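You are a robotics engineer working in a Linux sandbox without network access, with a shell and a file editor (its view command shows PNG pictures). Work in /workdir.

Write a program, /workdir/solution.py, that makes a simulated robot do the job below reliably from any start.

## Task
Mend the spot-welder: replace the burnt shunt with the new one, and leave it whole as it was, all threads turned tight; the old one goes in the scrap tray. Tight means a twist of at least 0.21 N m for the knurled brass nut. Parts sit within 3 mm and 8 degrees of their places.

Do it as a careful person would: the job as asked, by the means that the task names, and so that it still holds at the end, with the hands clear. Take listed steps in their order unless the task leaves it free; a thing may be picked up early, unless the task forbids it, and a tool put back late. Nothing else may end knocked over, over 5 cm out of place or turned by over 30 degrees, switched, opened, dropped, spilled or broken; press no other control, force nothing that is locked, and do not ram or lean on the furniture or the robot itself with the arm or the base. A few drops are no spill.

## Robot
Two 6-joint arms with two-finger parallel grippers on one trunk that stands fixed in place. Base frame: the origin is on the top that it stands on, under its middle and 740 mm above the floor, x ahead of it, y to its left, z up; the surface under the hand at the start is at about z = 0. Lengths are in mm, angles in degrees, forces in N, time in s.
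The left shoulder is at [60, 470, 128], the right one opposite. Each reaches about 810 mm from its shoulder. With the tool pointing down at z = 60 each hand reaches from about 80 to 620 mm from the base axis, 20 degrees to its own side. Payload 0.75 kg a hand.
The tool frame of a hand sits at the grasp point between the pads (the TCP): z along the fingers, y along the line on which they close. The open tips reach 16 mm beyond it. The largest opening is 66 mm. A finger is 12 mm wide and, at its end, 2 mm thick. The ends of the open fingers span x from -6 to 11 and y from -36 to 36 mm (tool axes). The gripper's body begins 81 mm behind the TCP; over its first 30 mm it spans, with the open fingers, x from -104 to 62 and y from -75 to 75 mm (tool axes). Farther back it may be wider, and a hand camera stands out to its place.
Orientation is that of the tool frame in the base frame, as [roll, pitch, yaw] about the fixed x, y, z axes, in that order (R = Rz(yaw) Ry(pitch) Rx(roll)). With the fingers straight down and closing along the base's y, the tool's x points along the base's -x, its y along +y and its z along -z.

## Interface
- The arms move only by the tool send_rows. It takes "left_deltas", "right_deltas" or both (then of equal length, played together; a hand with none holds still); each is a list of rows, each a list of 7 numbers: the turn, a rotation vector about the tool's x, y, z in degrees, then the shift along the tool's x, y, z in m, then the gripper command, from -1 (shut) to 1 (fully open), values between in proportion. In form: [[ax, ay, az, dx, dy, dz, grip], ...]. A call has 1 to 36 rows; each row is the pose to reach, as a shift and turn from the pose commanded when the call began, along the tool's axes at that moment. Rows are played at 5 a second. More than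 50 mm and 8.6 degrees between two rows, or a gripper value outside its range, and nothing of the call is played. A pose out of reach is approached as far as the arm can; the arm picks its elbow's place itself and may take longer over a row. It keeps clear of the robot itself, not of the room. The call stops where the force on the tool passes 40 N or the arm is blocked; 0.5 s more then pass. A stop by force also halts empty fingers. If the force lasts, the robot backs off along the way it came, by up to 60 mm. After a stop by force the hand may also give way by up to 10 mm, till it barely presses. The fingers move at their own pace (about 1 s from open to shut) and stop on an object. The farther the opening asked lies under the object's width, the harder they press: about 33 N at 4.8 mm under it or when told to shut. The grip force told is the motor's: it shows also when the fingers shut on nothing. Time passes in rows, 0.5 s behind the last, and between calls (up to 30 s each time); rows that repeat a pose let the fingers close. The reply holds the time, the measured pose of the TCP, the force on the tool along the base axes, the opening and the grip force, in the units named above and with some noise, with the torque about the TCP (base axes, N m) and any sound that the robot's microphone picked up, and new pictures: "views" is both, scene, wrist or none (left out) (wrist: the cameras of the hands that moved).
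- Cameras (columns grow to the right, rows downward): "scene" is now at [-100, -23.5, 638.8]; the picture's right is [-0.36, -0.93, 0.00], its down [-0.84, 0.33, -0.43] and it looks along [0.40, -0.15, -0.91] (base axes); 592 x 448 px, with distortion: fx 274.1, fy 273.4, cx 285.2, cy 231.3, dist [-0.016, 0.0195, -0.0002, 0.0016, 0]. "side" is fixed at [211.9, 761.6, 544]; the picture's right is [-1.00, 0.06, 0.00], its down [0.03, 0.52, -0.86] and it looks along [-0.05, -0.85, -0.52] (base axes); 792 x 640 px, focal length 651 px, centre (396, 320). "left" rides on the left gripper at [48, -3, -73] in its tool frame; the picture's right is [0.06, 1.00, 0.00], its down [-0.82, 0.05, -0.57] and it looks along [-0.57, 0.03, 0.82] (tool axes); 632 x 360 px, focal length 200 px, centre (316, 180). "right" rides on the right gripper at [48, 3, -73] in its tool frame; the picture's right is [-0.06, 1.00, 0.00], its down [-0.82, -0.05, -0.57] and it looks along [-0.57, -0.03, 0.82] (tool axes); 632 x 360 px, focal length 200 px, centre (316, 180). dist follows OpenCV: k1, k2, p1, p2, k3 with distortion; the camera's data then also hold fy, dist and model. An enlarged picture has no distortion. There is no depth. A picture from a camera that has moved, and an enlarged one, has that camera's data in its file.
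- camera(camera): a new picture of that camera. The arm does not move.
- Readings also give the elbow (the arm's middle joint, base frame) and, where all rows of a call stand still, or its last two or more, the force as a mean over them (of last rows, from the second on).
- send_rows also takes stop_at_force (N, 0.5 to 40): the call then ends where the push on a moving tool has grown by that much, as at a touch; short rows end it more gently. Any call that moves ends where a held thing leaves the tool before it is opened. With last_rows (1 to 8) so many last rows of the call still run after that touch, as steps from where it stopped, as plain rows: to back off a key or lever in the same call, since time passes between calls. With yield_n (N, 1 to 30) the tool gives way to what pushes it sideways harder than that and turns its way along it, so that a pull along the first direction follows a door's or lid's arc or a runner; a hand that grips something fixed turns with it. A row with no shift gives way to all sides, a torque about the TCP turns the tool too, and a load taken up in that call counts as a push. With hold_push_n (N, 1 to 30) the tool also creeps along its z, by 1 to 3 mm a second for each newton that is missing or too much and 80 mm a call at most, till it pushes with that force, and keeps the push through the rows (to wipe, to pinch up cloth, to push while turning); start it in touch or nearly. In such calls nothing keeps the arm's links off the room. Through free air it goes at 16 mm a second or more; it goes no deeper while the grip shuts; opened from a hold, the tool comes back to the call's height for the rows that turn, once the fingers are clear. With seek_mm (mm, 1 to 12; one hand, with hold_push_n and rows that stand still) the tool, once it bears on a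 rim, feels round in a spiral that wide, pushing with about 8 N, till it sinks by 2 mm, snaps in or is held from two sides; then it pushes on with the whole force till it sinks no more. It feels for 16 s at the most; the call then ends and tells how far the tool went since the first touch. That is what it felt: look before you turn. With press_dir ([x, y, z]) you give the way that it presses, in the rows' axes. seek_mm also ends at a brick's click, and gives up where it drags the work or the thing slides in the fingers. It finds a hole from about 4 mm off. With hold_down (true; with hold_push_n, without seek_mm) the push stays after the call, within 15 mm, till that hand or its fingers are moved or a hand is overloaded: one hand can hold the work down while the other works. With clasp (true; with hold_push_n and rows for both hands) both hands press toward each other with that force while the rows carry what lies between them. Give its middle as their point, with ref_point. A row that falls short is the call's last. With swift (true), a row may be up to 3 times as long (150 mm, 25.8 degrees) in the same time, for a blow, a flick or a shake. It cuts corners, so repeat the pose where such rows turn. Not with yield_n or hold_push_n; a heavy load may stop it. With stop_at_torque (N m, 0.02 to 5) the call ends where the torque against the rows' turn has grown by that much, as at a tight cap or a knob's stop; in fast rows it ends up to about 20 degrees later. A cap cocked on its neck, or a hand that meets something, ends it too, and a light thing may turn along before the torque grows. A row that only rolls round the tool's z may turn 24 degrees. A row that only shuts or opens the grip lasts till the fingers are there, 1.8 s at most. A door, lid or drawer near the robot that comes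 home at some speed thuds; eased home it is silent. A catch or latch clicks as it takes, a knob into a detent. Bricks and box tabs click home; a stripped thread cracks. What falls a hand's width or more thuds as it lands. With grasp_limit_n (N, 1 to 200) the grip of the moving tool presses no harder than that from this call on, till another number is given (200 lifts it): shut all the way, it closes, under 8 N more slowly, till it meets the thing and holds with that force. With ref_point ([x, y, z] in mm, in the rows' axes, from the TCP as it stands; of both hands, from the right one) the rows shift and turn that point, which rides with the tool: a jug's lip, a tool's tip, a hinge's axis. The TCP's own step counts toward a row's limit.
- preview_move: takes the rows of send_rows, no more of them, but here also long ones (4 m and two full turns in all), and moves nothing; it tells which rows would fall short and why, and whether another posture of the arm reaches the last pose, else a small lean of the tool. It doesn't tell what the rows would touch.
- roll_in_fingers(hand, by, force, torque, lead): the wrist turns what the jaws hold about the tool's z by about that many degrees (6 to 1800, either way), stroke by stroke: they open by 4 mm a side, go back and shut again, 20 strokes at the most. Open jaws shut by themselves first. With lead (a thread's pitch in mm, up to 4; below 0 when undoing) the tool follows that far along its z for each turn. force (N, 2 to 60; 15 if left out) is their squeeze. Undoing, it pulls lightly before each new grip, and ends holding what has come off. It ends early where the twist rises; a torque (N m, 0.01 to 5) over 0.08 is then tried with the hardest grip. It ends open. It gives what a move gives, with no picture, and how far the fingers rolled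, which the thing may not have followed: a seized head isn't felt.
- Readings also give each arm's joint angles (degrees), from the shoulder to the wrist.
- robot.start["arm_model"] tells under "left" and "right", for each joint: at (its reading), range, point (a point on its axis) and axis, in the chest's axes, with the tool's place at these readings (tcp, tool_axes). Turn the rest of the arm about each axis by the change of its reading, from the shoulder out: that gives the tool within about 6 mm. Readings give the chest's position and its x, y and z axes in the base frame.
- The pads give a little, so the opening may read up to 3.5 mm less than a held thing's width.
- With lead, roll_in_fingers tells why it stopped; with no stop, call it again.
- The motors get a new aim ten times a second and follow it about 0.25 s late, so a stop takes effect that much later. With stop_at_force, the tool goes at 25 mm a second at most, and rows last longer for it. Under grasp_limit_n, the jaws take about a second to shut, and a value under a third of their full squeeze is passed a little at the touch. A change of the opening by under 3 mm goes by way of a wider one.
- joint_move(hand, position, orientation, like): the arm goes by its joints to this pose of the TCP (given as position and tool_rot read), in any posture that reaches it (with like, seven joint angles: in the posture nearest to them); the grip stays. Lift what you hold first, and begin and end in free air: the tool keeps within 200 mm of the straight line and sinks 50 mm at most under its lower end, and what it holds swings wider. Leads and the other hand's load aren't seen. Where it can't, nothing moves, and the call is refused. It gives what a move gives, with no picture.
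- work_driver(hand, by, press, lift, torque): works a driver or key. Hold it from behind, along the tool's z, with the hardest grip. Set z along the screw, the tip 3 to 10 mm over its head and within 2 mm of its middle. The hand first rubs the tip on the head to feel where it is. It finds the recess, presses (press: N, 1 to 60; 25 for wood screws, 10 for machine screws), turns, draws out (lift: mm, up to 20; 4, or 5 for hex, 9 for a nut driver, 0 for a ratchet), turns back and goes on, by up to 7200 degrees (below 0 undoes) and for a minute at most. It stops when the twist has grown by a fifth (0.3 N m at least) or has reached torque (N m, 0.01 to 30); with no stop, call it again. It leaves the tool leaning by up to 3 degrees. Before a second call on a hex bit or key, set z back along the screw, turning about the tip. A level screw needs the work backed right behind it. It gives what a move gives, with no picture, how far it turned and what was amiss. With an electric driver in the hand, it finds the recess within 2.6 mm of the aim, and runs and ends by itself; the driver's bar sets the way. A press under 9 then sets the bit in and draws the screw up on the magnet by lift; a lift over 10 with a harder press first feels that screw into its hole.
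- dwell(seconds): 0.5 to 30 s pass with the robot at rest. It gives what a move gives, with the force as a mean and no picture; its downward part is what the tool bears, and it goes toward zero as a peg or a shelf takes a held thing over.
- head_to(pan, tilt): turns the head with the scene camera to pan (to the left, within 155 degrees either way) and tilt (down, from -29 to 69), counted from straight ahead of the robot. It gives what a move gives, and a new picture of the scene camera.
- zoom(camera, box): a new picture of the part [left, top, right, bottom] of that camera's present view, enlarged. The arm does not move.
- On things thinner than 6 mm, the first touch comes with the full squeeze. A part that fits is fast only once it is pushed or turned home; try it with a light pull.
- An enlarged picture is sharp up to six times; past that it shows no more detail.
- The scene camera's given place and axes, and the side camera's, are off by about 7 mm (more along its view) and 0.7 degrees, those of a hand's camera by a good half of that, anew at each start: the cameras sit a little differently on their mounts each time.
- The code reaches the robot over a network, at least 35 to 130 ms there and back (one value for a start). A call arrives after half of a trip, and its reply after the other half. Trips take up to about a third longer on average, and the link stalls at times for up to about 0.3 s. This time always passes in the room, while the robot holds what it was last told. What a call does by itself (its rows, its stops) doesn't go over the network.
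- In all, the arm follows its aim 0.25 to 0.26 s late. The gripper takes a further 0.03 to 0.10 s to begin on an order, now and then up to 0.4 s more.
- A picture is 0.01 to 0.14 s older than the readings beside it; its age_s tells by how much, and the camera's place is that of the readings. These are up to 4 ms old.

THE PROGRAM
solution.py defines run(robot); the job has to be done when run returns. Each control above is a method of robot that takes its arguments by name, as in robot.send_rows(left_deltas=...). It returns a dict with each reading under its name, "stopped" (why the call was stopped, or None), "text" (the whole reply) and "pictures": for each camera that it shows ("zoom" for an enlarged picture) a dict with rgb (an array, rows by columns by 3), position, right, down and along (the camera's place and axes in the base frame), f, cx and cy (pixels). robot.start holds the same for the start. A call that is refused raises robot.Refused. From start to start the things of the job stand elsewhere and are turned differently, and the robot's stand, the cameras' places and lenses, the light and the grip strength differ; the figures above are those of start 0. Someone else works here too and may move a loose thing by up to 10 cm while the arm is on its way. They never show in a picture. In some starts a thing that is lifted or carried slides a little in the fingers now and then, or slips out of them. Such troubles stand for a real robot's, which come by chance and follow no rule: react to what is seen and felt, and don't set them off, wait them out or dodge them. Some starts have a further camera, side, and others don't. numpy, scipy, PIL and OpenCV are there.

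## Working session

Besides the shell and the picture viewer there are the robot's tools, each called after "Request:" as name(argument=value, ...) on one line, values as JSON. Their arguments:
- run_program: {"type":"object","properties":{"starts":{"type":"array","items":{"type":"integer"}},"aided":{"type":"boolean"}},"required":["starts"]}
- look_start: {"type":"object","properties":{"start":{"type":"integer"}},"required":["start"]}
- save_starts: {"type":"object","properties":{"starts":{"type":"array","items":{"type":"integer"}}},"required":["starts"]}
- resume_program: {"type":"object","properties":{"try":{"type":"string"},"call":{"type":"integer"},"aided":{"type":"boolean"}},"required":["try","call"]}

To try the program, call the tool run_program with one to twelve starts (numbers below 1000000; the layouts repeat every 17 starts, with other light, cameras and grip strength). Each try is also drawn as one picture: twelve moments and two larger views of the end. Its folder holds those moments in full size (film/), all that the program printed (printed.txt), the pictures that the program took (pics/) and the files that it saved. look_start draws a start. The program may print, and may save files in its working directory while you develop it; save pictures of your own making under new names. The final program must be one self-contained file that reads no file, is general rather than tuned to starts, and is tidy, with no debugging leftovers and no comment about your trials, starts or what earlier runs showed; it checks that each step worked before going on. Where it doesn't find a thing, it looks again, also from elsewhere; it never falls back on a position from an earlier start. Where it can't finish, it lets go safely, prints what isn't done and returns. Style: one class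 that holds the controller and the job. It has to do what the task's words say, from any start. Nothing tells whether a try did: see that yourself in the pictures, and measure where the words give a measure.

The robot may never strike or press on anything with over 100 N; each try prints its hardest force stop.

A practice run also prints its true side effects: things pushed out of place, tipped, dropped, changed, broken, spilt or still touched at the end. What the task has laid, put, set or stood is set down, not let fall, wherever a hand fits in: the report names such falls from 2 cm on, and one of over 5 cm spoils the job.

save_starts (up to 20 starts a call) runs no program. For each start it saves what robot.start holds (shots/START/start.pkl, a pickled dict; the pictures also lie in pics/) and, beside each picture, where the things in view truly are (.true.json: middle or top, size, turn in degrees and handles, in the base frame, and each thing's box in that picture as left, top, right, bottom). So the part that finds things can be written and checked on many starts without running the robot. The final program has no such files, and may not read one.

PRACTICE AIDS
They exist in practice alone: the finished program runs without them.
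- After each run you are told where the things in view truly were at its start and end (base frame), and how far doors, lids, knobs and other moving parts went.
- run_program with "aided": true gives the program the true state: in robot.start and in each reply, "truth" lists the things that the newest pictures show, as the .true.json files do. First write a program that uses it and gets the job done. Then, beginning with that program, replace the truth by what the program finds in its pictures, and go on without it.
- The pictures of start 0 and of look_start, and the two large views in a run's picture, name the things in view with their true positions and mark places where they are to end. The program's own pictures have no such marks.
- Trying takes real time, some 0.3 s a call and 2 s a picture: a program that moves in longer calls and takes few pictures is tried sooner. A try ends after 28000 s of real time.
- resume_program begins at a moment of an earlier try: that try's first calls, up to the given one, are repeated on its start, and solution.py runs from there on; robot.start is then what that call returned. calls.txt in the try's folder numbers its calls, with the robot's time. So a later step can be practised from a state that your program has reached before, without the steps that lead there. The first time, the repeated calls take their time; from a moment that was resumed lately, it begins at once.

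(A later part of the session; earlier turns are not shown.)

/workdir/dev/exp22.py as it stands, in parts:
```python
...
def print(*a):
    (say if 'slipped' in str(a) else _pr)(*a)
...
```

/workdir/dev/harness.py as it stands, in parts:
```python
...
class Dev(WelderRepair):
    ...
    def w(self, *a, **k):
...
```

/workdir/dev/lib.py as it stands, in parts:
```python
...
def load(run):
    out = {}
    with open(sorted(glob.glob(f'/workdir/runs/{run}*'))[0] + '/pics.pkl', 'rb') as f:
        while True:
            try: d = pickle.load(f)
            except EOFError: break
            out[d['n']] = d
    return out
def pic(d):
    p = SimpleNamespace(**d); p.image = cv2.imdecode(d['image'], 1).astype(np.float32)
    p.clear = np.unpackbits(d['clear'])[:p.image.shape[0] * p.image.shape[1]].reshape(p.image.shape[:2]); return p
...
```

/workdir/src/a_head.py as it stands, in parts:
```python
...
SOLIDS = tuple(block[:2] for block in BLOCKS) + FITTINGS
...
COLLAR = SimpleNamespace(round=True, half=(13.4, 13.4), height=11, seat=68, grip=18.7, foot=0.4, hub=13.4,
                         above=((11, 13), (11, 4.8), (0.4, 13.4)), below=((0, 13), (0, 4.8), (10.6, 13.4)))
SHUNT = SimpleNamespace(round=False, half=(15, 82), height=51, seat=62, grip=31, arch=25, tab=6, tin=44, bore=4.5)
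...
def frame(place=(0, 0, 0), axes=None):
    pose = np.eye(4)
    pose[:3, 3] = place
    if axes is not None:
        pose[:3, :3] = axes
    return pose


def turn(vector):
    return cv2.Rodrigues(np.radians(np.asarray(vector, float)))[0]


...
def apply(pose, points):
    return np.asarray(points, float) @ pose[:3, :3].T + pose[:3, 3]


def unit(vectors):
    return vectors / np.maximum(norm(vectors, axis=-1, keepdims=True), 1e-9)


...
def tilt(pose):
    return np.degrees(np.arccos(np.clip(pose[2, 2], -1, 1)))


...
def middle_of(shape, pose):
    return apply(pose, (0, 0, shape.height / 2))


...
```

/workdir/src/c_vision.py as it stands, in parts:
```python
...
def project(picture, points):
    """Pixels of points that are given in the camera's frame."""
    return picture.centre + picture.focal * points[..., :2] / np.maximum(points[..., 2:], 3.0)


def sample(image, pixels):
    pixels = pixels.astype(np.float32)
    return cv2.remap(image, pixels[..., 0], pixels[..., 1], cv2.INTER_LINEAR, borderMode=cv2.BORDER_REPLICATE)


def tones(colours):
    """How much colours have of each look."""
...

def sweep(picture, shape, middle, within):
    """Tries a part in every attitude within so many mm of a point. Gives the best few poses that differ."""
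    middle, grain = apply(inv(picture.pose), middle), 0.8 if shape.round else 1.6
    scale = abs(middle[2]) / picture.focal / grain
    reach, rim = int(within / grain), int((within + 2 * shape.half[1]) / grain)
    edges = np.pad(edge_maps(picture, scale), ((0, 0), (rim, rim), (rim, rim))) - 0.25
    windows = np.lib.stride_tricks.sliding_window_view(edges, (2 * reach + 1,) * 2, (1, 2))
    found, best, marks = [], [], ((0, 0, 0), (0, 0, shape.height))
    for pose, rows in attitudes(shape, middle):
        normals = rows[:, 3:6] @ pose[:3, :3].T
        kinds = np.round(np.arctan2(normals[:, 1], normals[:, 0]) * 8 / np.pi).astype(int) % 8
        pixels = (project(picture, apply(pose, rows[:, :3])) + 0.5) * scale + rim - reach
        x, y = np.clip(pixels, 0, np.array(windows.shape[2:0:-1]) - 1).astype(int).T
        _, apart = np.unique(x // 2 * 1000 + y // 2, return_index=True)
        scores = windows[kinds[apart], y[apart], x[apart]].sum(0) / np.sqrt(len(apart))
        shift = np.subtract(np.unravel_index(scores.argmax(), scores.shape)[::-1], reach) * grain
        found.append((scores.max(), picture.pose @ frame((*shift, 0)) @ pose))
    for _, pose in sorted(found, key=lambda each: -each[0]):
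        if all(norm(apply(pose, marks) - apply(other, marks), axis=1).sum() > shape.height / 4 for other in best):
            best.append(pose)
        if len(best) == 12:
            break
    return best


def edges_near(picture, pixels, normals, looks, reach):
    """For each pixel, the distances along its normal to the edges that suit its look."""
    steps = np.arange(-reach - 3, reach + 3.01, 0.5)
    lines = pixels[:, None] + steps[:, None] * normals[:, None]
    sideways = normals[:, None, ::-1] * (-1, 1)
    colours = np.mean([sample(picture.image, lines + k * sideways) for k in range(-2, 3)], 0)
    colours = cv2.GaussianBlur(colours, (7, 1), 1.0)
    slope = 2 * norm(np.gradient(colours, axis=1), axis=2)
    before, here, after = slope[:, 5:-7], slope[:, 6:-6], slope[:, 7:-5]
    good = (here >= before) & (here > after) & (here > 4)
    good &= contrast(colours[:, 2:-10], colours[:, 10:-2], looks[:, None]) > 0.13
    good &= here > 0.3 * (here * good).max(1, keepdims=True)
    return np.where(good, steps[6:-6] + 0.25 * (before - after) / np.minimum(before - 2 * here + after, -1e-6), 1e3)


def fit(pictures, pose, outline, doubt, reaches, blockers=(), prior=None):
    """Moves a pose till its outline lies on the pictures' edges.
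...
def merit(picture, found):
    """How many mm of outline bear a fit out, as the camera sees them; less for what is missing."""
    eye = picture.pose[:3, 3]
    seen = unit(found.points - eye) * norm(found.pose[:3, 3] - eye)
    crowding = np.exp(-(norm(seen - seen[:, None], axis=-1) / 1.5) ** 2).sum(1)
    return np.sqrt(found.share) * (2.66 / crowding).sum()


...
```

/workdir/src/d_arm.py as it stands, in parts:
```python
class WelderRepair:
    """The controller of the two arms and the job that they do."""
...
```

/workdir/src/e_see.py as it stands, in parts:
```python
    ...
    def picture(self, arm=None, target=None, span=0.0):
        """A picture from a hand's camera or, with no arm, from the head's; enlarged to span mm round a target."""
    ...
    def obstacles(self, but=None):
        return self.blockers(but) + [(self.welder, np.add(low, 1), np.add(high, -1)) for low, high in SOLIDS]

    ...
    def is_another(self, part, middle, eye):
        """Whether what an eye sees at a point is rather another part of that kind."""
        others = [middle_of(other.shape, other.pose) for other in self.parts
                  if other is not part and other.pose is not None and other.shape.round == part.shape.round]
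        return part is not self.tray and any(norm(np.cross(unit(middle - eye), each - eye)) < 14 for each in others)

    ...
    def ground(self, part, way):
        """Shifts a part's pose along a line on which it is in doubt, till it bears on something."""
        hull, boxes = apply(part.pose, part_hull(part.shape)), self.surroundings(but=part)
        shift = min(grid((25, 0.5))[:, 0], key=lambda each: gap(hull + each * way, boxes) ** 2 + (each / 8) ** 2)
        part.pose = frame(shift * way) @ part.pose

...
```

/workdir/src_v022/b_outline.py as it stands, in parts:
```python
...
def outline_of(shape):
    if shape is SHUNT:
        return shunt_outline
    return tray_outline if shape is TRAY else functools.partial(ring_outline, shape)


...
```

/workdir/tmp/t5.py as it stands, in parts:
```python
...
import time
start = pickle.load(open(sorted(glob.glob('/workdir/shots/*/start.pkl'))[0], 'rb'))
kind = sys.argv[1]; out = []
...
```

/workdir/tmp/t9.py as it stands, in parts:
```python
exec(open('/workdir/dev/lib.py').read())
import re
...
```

View /workdir/tmp/m.jpg

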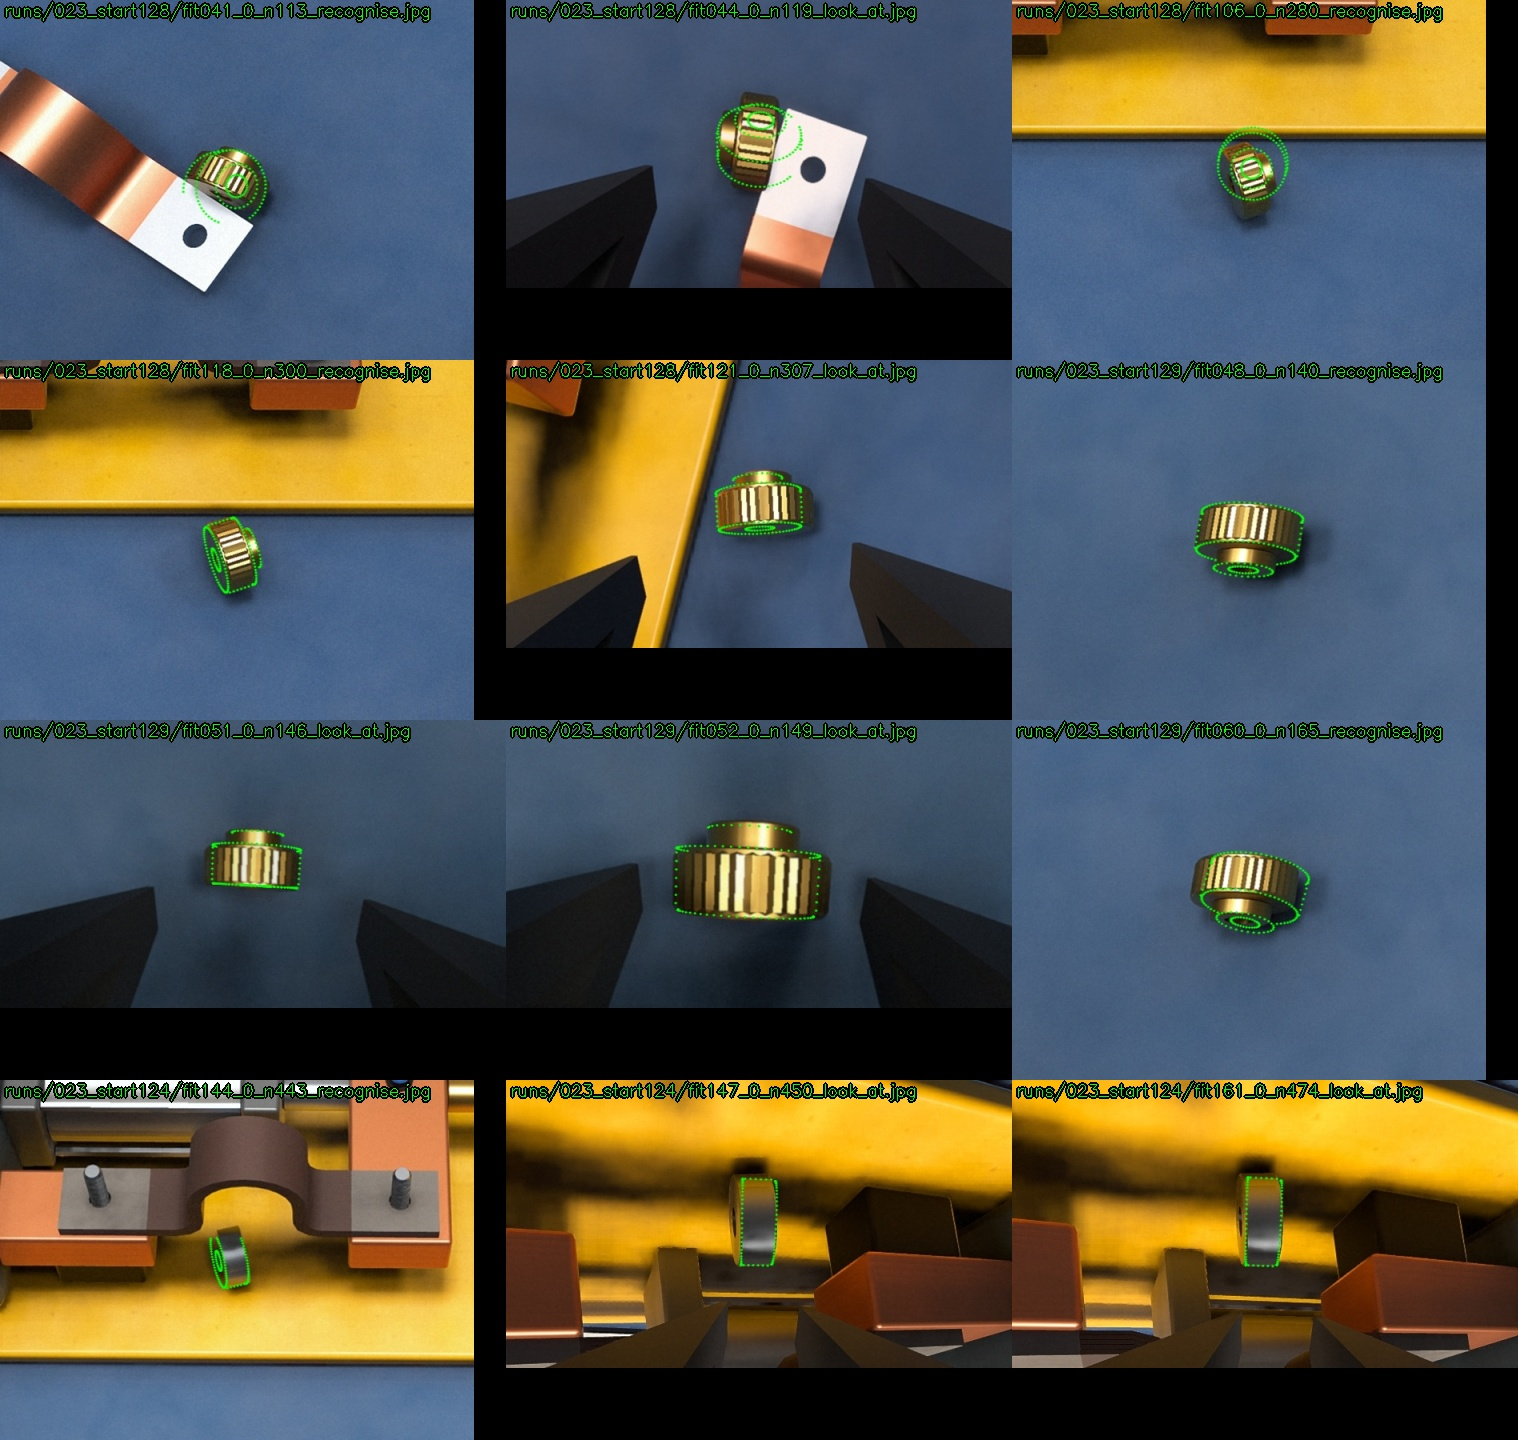

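```bash
cd /workdir && cat > tmp/t10.py <<'E'
exec(open('/workdir/dev/lib.py').read())
def mask(a, b, p):
    change = cv2.GaussianBlur((tones(b.image) - tones(a.image))[..., :3], (0, 0), 0.7)
    change = cv2.dilate(norm(change - np.median(change, (0, 1)), axis=-1), np.ones((3, 3)))
    px = (np.indices(p.clear.shape)[::-1].transpose(1, 2, 0) - p.centre) * b.focal / p.focal + b.centre
    return (sample(change, px) > 0.15).astype(np.uint8)
T, F = [], []
for run, part, a, b, z, lead, true, starts in pickle.load(open('tmp/rec0.pkl', 'rb')) + pickle.load(open('tmp/rec1.pkl', 'rb')):
    if 'shunt' not in part: continue
    p = pic(z); blockers = [(p.welder, np.add(low, 1), np.add(high, -1)) for low, high in SOLIDS]
    fits = [fit([p], s, outline_of(SHUNT), [8] * 3 + [15] * 3, (8, 6, 4, 3), blockers) for s in starts]
    m = mask(pic(a), pic(b), p); rows = []
    for f in fits:
        u = project(p, apply(inv(p.pose), f.points)).astype(int); ch = m[u[:, 1].clip(0, m.shape[0] - 1), u[:, 0].clip(0, m.shape[1] - 1)].mean() if len(u) else 0
        rows.append((merit(p, f), ch, f.share, norm(middle_of(SHUNT, f.pose) - true), tilt(f.pose)))
    r = max(rows, key=lambda r: r[0] * r[1] ** 2)
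    (T if r[3] < 22 else F).append('%s/%d:%.2f:%.2f(%d)' % (run[-3:], r[0], r[1], r[2], r[0] * r[1] ** 2))
print('true', *T); print('false', *F)
E
python3 tmp/t10.py &
cat > tmp/t11.py <<'E'
src = open('/workdir/dev/lib.py').read(); exec(src)
start = pickle.load(open(sorted(glob.glob('/workdir/shots/*/start.pkl'))[0], 'rb'))
def askew(pose): return (tilt(pose) + 45) % 90 - 45
def steadied(shape, pose):
    m = frame(middle_of(shape, pose))
    return m @ frame(axes=turn(unit(np.cross(pose[:3, 2], (0, 0, 1))) * askew(pose))) @ inv(m) @ pose
s = open('/workdir/src/c_vision.py').read(); s = s[s.index('def sweep'):s.index('def edges_near')]
exec(s.replace('found.append((scores.max(),', 'found.append((scores.max() * (1.4 if abs(askew(picture.pose @ pose)) < 7 else 1),'))
out = []
for run, part, a, b, z, lead, true, starts in pickle.load(open('tmp/rec0.pkl', 'rb')) + pickle.load(open('tmp/rec1.pkl', 'rb')):
    if 'shunt' in part: continue
    p = pic(z); w = WelderRepair(SimpleNamespace(start=start)); w.welder = p.welder
    for q, (name, pose, _) in zip(w.parts, p.parts): q.pose = pose
    q = [q for q in w.parts if q.name == part][0]; shape = q.shape; blockers = w.obstacles(but=q); eye = p.pose[:3, 3]
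    rows = []
    for s in sweep(p, shape, lead, 19):
        f = fit([p], s, outline_of(shape), [8] * 3 + [15] * 3, (8, 6, 4, 3), blockers); rows.append((merit(p, f), f))
        if abs(askew(f.pose)) < 12:
            q.pose = steadied(shape, f.pose); w.ground(q, unit(eye - s[:3, 3]))
            f = fit([p], q.pose, outline_of(shape), [0.3, 0.3, 8, 4, 4, 1], (8, 6, 4, 3), blockers); rows.append((1.5 * merit(p, f), f))
    rows = [r for r in rows if not w.is_another(q, middle_of(shape, r[1].pose), eye) and norm(middle_of(shape, r[1].pose) - lead) < 44] or [(0, f)]
    m, f = max(rows, key=lambda r: r[0]); d = norm(middle_of(shape, f.pose) - true)
    tt = min([o for o in p.truth if 'centre' in o], key=lambda o: norm(o['centre'] - true))['tilt']
    ok = d < 8 and min(abs(tilt(f.pose) - tt), abs(180 - tilt(f.pose) - tt) if shape is COLLAR else 99) < 8
    near = norm(lead - true) < 20
    out.append(('T' if ok else 'MISS' if near else 'F', '%s/%s%d:%d' % (run[-3:], part.split()[1][0], tilt(f.pose), m) + ('' if ok or not near else '(true %d, %d mm)' % (tt, d)), m))
for k in ('T', 'MISS', 'F'): print(k, sum(o[0] == k for o in out), *[o[1] for o in sorted(out, key=lambda o: o[2] * (1 if k == 'T' else -1)) if o[0] == k][:22])
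E
python3 tmp/t11.py; wait
```

```text
true 120/585:0.98:0.94(560) 121/441:1.00:0.97(441) 122/368:0.91:0.95(305) 123/399:1.00:0.91(399) 124/610:1.00:0.98(610) 125/639:0.90:0.99(515) 127/443:0.84:0.90(316) 128/603:1.00:0.96(603) 129/447:1.00:0.93(447) 131/505:0.54:0.95(146) 124/612:1.00:0.98(612) 120/77:1.00:0.56(77) 121/573:1.00:0.98(573) 122/563:1.00:0.97(563) 123/561:1.00:0.98(561) 124/446:1.00:0.86(446) 125/442:1.00:0.79(439) 126/648:0.97:1.00(607) 127/618:1.00:0.97(614) 128/295:1.00:0.79(295) 129/372:0.91:0.95(305) 131/587:1.00:0.98(587)
false 123/96:0.15:0.49(2) 123/233:0.07:0.66(1) 128/129:0.56:0.69(40) 128/176:0.20:0.65(7) 129/155:1.00:0.51(155) 129/166:0.07:0.70(0) 129/143:0.28:0.61(11) 129/135:0.07:0.39(0) 130/57:1.00:0.47(57) 123/125:0.70:0.53(60) 123/170:0.30:0.76(15) 123/198:0.04:0.60(0) 128/149:0.73:0.51(80) 128/224:0.16:0.66(5) 128/161:0.15:0.53(3) 129/628:0.94:0.97(550) 129/157:0.22:0.43(7) 129/106:0.31:0.38(10)
T 66 124/n89:77 124/n89:79 129/n90:79 124/c90:80 124/c89:84 124/c89:84 124/n90:85 124/c89:86 128/c89:98 129/n90:103 129/n90:104 129/n90:106 129/n90:108 129/n90:109 127/c90:109 128/n90:116 128/n90:117 128/n90:120 129/c11:120 123/n90:124 128/n90:126 130/c90:128
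MISS 9 128/n179:121(true 90, 11 mm) 128/n179:121(true 90, 11 mm) 128/n179:116(true 90, 11 mm) 128/n179:109(true 90, 11 mm) 124/n179:91(true 90, 6 mm) 124/n179:89(true 90, 6 mm) 125/c70:69(true 158, 9 mm) 127/n138:25(true 0, 24 mm) 125/n20:0(true 82, 15 mm)
F 70 128/c0:150 123/n53:111 129/n66:108 129/n65:108 123/n53:104 124/n90:99 124/n89:86 124/c90:86 124/c89:79 124/n63:78 124/n90:75 128/n57:74 128/n56:72 124/n89:70 124/c90:69 128/n57:69 129/n90:69 129/n64:64 123/n154:61 124/n89:59 124/c44:55 128/n123:52
```

```bash
cd /workdir && wc -l src/*.py && cat src/a_head.py src/b_outline.py
```

```text
  185 src/a_head.py
  141 src/b_outline.py
  264 src/c_vision.py
  264 src/d_arm.py
  245 src/e_see.py
  304 src/f_hand.py
  151 src/g_job.py
    4 src/z_run.py
 1558 total
"""Mends the spot-welder: the burnt shunt goes to the scrap tray, the new one takes its place.

All things are found by fitting their outlines to pictures. The welder itself serves as the
target against which the cameras and the soft arms are calibrated as the work goes on.
Lengths are in mm, angles in degrees; a pose is a 4 x 4 matrix.
"""
import contextlib
import functools
import itertools
from types import SimpleNamespace

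import cv2
import numpy as np
from numpy.linalg import inv, norm
from scipy.spatial.transform import Rotation

# What lies on the inner side of an edge, as against its outer side.
YELLOW, COPPER, LIGHT, GREY, DARK, RED, ANY = range(7)

# The welder, seen from the point on the bench midway between its studs; x runs toward its back.
# Each block: low corner, high corner, radius of its edges, look.
PLATE = ((-49.9, -255.2, 2.3), (150, 235.2, 8), 0, YELLOW)
LABEL = ((-5.2, 126.1, 88.4), (35, 196.4, 88.4), 0, LIGHT)
BLOCKS = (
    ((-30, 112, 10.4), (130, 210.2, 88), 8.2, GREY),
    ((-18, 43, 35.5), (18, 112, 62), 2.1, COPPER),
    ((-18, -88.1, 35.5), (84, -43.2, 62), 2.1, COPPER),
    ((40.4, 95.4, 25), (92, 111.6, 76), 1.3, GREY),
    ((41.2, -11.8, 9), (92, 4.6, 76), 1.3, GREY),
    ((104.5, -188, 34), (129.9, 112, 65.4), 1.8, COPPER),
)
FITTINGS = (((43, 0, 27), (89, 95, 73)), ((55, -225, 40), (75, 0, 60)), ((50, -240, 30), (130, -185, 68)))
SOLIDS = tuple(block[:2] for block in BLOCKS) + FITTINGS
STUD_Y, STUD_TOP = 65.0, 92.5
THREAD_END = 87.0  # the height at which a nut leaves its thread

# What else a hand keeps clear of. In the welder's frame: its plate, post, studs, hose stubs and all behind it.
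# In the robot's frame: the bench, the trunk and the arms' feet.
BULK = (((-50, -255, 0), (150, 235, 10)), ((-15, 50, 0), (15, 82, 36)), ((-4, 61, 60), (4, 69, STUD_TOP)),
        ((-4, -69, 60), (4, -61, STUD_TOP)), ((58, -71, 60), (70, -59, 72)), ((15, 210, 40), (90, 232, 75)),
        ((250, -260, 0), (400, 160, 280)))
STAND = (((-900, -900, -90), (900, 900, 0)), ((-46, -20, 0), (46, 20, 50)), ((-20, -46, 0), (20, 46, 50)),
         ((-36, -36, 0), (36, 36, 110)), ((-150, -26, 0), (26, 26, 700)),
         ((0, 410, 0), (120, 530, 130)), ((0, -530, 0), (120, -410, 130)))

# The loose things, seen from the middle of their underside; the long ones lie along y.
# half: half their width and length; seat: the height at which they sit in the welder;
# grip: the height of the TCP when they are gripped; foot: where a ring's wall begins; hub: its radius under that;
# above, below: the height and the radius of each circular edge that shows from there.
NUT = SimpleNamespace(round=True, half=(14.9, 14.9), height=17, seat=79, grip=20.5, foot=4.5, hub=9,
                      above=((17, 14.5), (17, 5.05), (4.5, 14.9), (0, 8.6)),
                      below=((5, 14.5), (0, 4.3), (16.5, 14.9), (0, 8.6)))
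COLLAR = SimpleNamespace(round=True, half=(13.4, 13.4), height=11, seat=68, grip=18.7, foot=0.4, hub=13.4,
                         above=((11, 13), (11, 4.8), (0.4, 13.4)), below=((0, 13), (0, 4.8), (10.6, 13.4)))
SHUNT = SimpleNamespace(round=False, half=(15, 82), height=51, seat=62, grip=31, arch=25, tab=6, tin=44, bore=4.5)
TRAY = SimpleNamespace(round=False, half=(65, 105), height=30, floor=4)

# The cells in which the bench round the welder is mapped.
CELL = 3.0
CELLS = np.stack(np.meshgrid(np.arange(-360, 360, CELL), np.arange(-660, 660, CELL), 8.0, indexing="ij"), -1)[:, :, 0]
ON_PLATE = ((CELLS > PLATE[0]) & (CELLS < PLATE[1]))[..., :2].all(-1)

TIGHT = 0.21  # N m
CRUISE = 150.0  # the height of the TCP at which a hand clears the welder
LEANS = (-46.0, 37.0)  # how far a hand can lean with its fingers on the bench
TIP = 16.0  # from the TCP to the ends of the fingers
STROKE = 324.0  # how far the hand turns a nut with one grip
LEAD = 1.25 * STROKE / 360  # how far a nut runs along its thread in a stroke
WRIST = 200.0  # from the wrist to the TCP
STRETCH = 598.0  # from the shoulder to the wrist at the most
SLACK = np.array([0.31, 0.62, 0.38, 0.12, 0.07, 0.24])  # how far friction lets each joint trail its command
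JITTER = np.array([0.07, 0.1, 0.12, 0.09, 0.1, 0.12])  # the scatter of where each joint comes to rest
JOINTS = [0, 1, 3, 4, 5, 6]  # the moving ones among the seven that are read


def expect(condition, trouble):
    """Ends the step at hand unless all is well."""
    if not condition:
        raise RuntimeError(trouble)


# ---------------------------------------------------------------- geometry

def frame(place=(0, 0, 0), axes=None):
    pose = np.eye(4)
    pose[:3, 3] = place
    if axes is not None:
        pose[:3, :3] = axes
    return pose


def turn(vector):
    return cv2.Rodrigues(np.radians(np.asarray(vector, float)))[0]


def rotvec(pose):
    return Rotation.from_matrix(pose[:3, :3]).as_rotvec(degrees=True)


def apply(pose, points):
    return np.asarray(points, float) @ pose[:3, :3].T + pose[:3, 3]


def unit(vectors):
    return vectors / np.maximum(norm(vectors, axis=-1, keepdims=True), 1e-9)


def offset(to, start):
    """The turn and the shift, along the outer axes, that lead from one pose to another."""
    return np.r_[rotvec(to[:3, :3] @ start[:3, :3].T), to[:3, 3] - start[:3, 3]]


def nudge(pose, step):
    return frame(pose[:3, 3] + step[3:], turn(step[:3]) @ pose[:3, :3])


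def raised(pose, by):
    return frame((0, 0, by)) @ pose


def backed(pose, by):
    return pose @ frame((0, 0, -by))


def level(place, yaw=0.0):
    return frame(place, turn((0, 0, yaw)))


def heading(pose):
    return np.degrees(np.arctan2(pose[1, 0], pose[0, 0]))


def tilt(pose):
    return np.degrees(np.arccos(np.clip(pose[2, 2], -1, 1)))


def levelled(pose, within):
    """The pose without its tilt, if that is a slight one."""
    return level(pose[:3, 3], heading(pose)) if tilt(pose) < within else pose


def middle_of(shape, pose):
    return apply(pose, (0, 0, shape.height / 2))


def downward(place, yaw=0.0, lean=0.0):
    """A tool pose with the fingers down. At yaw 0 its camera looks ahead; lean brings it over the TCP."""
    return frame(place, turn((0, 0, yaw)) @ np.diag([-1.0, 1.0, -1.0]) @ turn((0, lean, 0)))


def corners(low, high):
    return np.array(list(itertools.product(*zip(low, high))), float)


def grid(*spans):
    """All combinations of values from -half to half, for each (half, step)."""
    axes = [np.arange(-int(half / step), int(half / step) + 1) * step for half, step in spans]
    return np.stack(np.meshgrid(*axes), -1).reshape(-1, len(spans))


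def behind(points, eye, low, high):
    """Which points a box hides from the eye."""
    way = eye - points
    way[abs(way) < 1e-6] = 1e-6
    first, second = (np.asarray(low) - points) / way, (np.asarray(high) - points) / way
    enter, leave = np.minimum(first, second).max(1), np.maximum(first, second).min(1)
    return (enter < leave) & (leave > 0) & (enter < 1)


def hidden(points, eye, boxes):
    """Which points any of the boxes (pose, low corner, high corner) hides from the eye."""
    covered = np.zeros(len(points), bool)
    for place, low, high in boxes:
        covered |= behind(apply(inv(place), points), apply(inv(place), eye), low, high)
    return covered


def gap(points, boxes):
    """How near points come to any of the boxes; below 0 if one lies inside."""
    least = np.inf
    for place, low, high in boxes:
        local = apply(inv(place), points)
        least = min(least, np.maximum(low - local, local - high).max(1).min())
    return least


# ---------------------------------------------------------------- outlines
# An outline holds what an eye sees of a thing's edges, as rows of: point, outward normal, look.

def edge(points, along, outward, eye, look):
    normals = unit(np.cross(along, eye - points))
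    normals *= np.where((normals * outward).sum(1) < 0, -1, 1)[:, None]
    return np.c_[points, normals, np.full(len(points), look)]


def line(start, end, outward, eye, look, step):
    start, end = np.asarray(start, float), np.asarray(end, float)
    count = max(1, int(norm(end - start) / step))
    points = start + np.outer((np.arange(count) + 0.5) / count, end - start)
    return edge(points, end - start, outward, eye, look)


def circle(centre, radius, eye, count):
    angles = np.arange(count) * 2 * np.pi / count
    outward = np.c_[np.cos(angles), np.sin(angles), np.zeros(count)]
    return edge(centre + radius * outward, np.cross((0, 0, 1), outward), outward, eye, ANY)


def flanks(radius, foot, top, eye):
    """The two straight edges of a cylinder round z."""
    bearing, spread = np.arctan2(eye[1], eye[0]), np.arccos(min(1.0, radius / max(norm(eye[:2]), 1e-6)))
    rows = [np.zeros((0, 7))]
    for angle in (bearing - spread, bearing + spread) if spread > 0.3 else ():
        x, y = radius * np.cos(angle), radius * np.sin(angle)
        rows.append(line((x, y, foot), (x, y, top), (x, y, 0), eye, ANY, 1.5 * norm(eye) / norm(eye[:2])))
    return np.vstack(rows)


def block_outline(low, high, radius, look, eye, step=4.0):
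    bounds = {-1: np.array(low, float) + radius, 1: np.array(high, float) - radius}
    rows = [np.zeros((0, 7))]
    for a, side_b, side_c in itertools.product(range(3), (-1, 1), (-1, 1)):
        b, c = (a + 1) % 3, (a + 2) % 3
        start, end, outward = np.zeros((3, 3))
        start[[a, b, c]] = bounds[-1][a], bounds[side_b][b], bounds[side_c][c]
        end[[a, b, c]] = bounds[1][a], start[b], start[c]
        outward[[b, c]] = side_b, side_c
        facing = (eye - start) * outward
        if facing[b] * facing[c] < 0 and end[a] - start[a] > step:
            rows.append(line(start, end, outward, eye, look, step))
            rows[-1][:, :3] += radius * rows[-1][:, 3:6]
    return np.vstack(rows)


def unhidden(rows, eye, boxes):
    for low, high in boxes:
        rows = rows[~behind(rows[:, :3], eye, low, high)]
    return rows


def welder_outline(eye):
    solids = [(np.add(block[0], -1), np.add(block[1], 1)) for block in BLOCKS] + list(FITTINGS)
    rows = [block_outline(*LABEL, eye, 3.0), unhidden(block_outline(*PLATE, eye, 5.0), eye, solids)]
    for index, block in enumerate(BLOCKS):
        others = solids[:index] + solids[index + 1:]
        rows.append(unhidden(block_outline(*block, eye, 2.0 if index in (1, 2) else 4.0), eye, others))
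    return np.vstack(rows)


def within_part(shape, points):
    """Which points lie in the metal of a nut, a collar or a shunt."""
    x, y, z = np.moveaxis(points, -1, 0)
    if shape.round:
        radius = np.where(z < shape.foot + 0.8, shape.hub, shape.half[0]) - 0.5
        return (np.hypot(x, y) < radius) & (z > 0.2) & (z < shape.height - 0.2)
    from_axis = np.hypot(y, np.maximum(z - shape.height + shape.arch, 0))
    in_arch = (from_axis < shape.arch - 0.3) & (from_axis > shape.arch - shape.tab + 0.3) & (z > shape.tab / 2)
    in_tab = (abs(y) > shape.arch) & (abs(y) < shape.half[1] - 0.3) & (z > 0.3) & (z < shape.tab - 0.3)
    return (abs(x) < shape.half[0] - 0.3) & (in_arch | in_tab)


def in_sight(shape, rows, eye):
    """The rows that the part itself does not hide."""
    rows = np.vstack(rows)
    steps = np.r_[1, 2, 3, np.arange(4.5, 2 * shape.height, 3)]
    return rows[~within_part(shape, rows[:, None, :3] + steps[:, None] * unit(eye - rows[:, :3])[:, None]).any(1)]


def ring_outline(shape, eye):
    rings = shape.above if eye[2] > 0 else shape.below
    rows = [circle((0, 0, z), radius, eye, 60 if radius > 10 else 30) for z, radius in rings]
    return in_sight(shape, rows + [flanks(shape.half[0], shape.foot, shape.height - 0.5, eye)], eye)


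@functools.lru_cache
def shunt_profile():
    """Points (y, z) along the upper face of the shunt, with that face's normals."""
    arch, tab = SHUNT.arch, SHUNT.tab
    rows = [(arch * np.sin(a), SHUNT.height - arch + arch * np.cos(a), np.sin(a), np.cos(a))
            for a in np.radians(np.arange(3, 90, 6))]
    rows += [(arch, z, 1, 0) for z in np.arange(2 * tab, SHUNT.height - arch, 3)]
    rows += [(y, tab, 0, 1) for y in np.arange(arch + tab + 1, SHUNT.half[1] - 1, 2.5)]
    return np.vstack([rows, np.multiply(rows, (-1, 1, -1, 1))])


def shunt_outline(eye):
    (width, length), profile = SHUNT.half, shunt_profile()
    normals, face = np.c_[np.zeros(len(profile)), profile[:, 2:]], SHUNT.tab * (eye[2] > 0)
    along, rows = np.cross((1, 0, 0), normals), []
    for side in (-1, 1):
        upper = np.c_[np.full(len(profile), side * width), profile[:, :2]]
        rows += [edge(upper - depth * normals, along, (side, 0, 0), eye, ANY) for depth in (0, SHUNT.tab)]
        rows.append(circle((0, side * STUD_Y, face), SHUNT.bore, eye, 24))
        for y in (side * length, side * SHUNT.tin):
            rows.append(line((1 - width, y, face), (width - 1, y, face), (0, side, 0), eye, ANY, 2.0))
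    return in_sight(SHUNT, rows, eye)


def tray_outline(eye):
    rows = []
    for axis, side in itertools.product((0, 1), (-1, 1)):
        outward, along = side * np.eye(3)[axis], np.eye(3)[1 - axis] * (TRAY.half[1 - axis] - 14)
        if side * eye[axis] > TRAY.half[axis]:
            middle = outward * (TRAY.half[axis] - 2) + (0, 0, 2)
        else:
            middle = outward * TRAY.half[axis] + (0, 0, TRAY.height)
        rows.append(line(middle - along, middle + along, outward, eye, RED, 3.0))
    return np.vstack(rows)


def outline_of(shape):
    if shape is SHUNT:
        return shunt_outline
    return tray_outline if shape is TRAY else functools.partial(ring_outline, shape)


def fingers_outline(opening, eye):
    rows = []
    for side in (-1, 1):
        for start, end, outward in (((7.0, -0.1, 16), (-1.0, -0.1, 16), (0, -1, 0)),
                                    ((8.2, 2.1, 15), (13.2, 13.4, -10), (0.3, 1, 0.5)),
                                    ((-2.7, 0.12, 14), (-16.3, 3.96, -24), (0, -1, 0))):
            start, end = (np.array([start, end]) + (0, opening / 2, 0)) * (1, side, 1)
            rows.append(line(start, end, np.multiply(outward, (1, side, 1)), eye, DARK, norm(end - start) / 18))
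    return np.vstack(rows)
```

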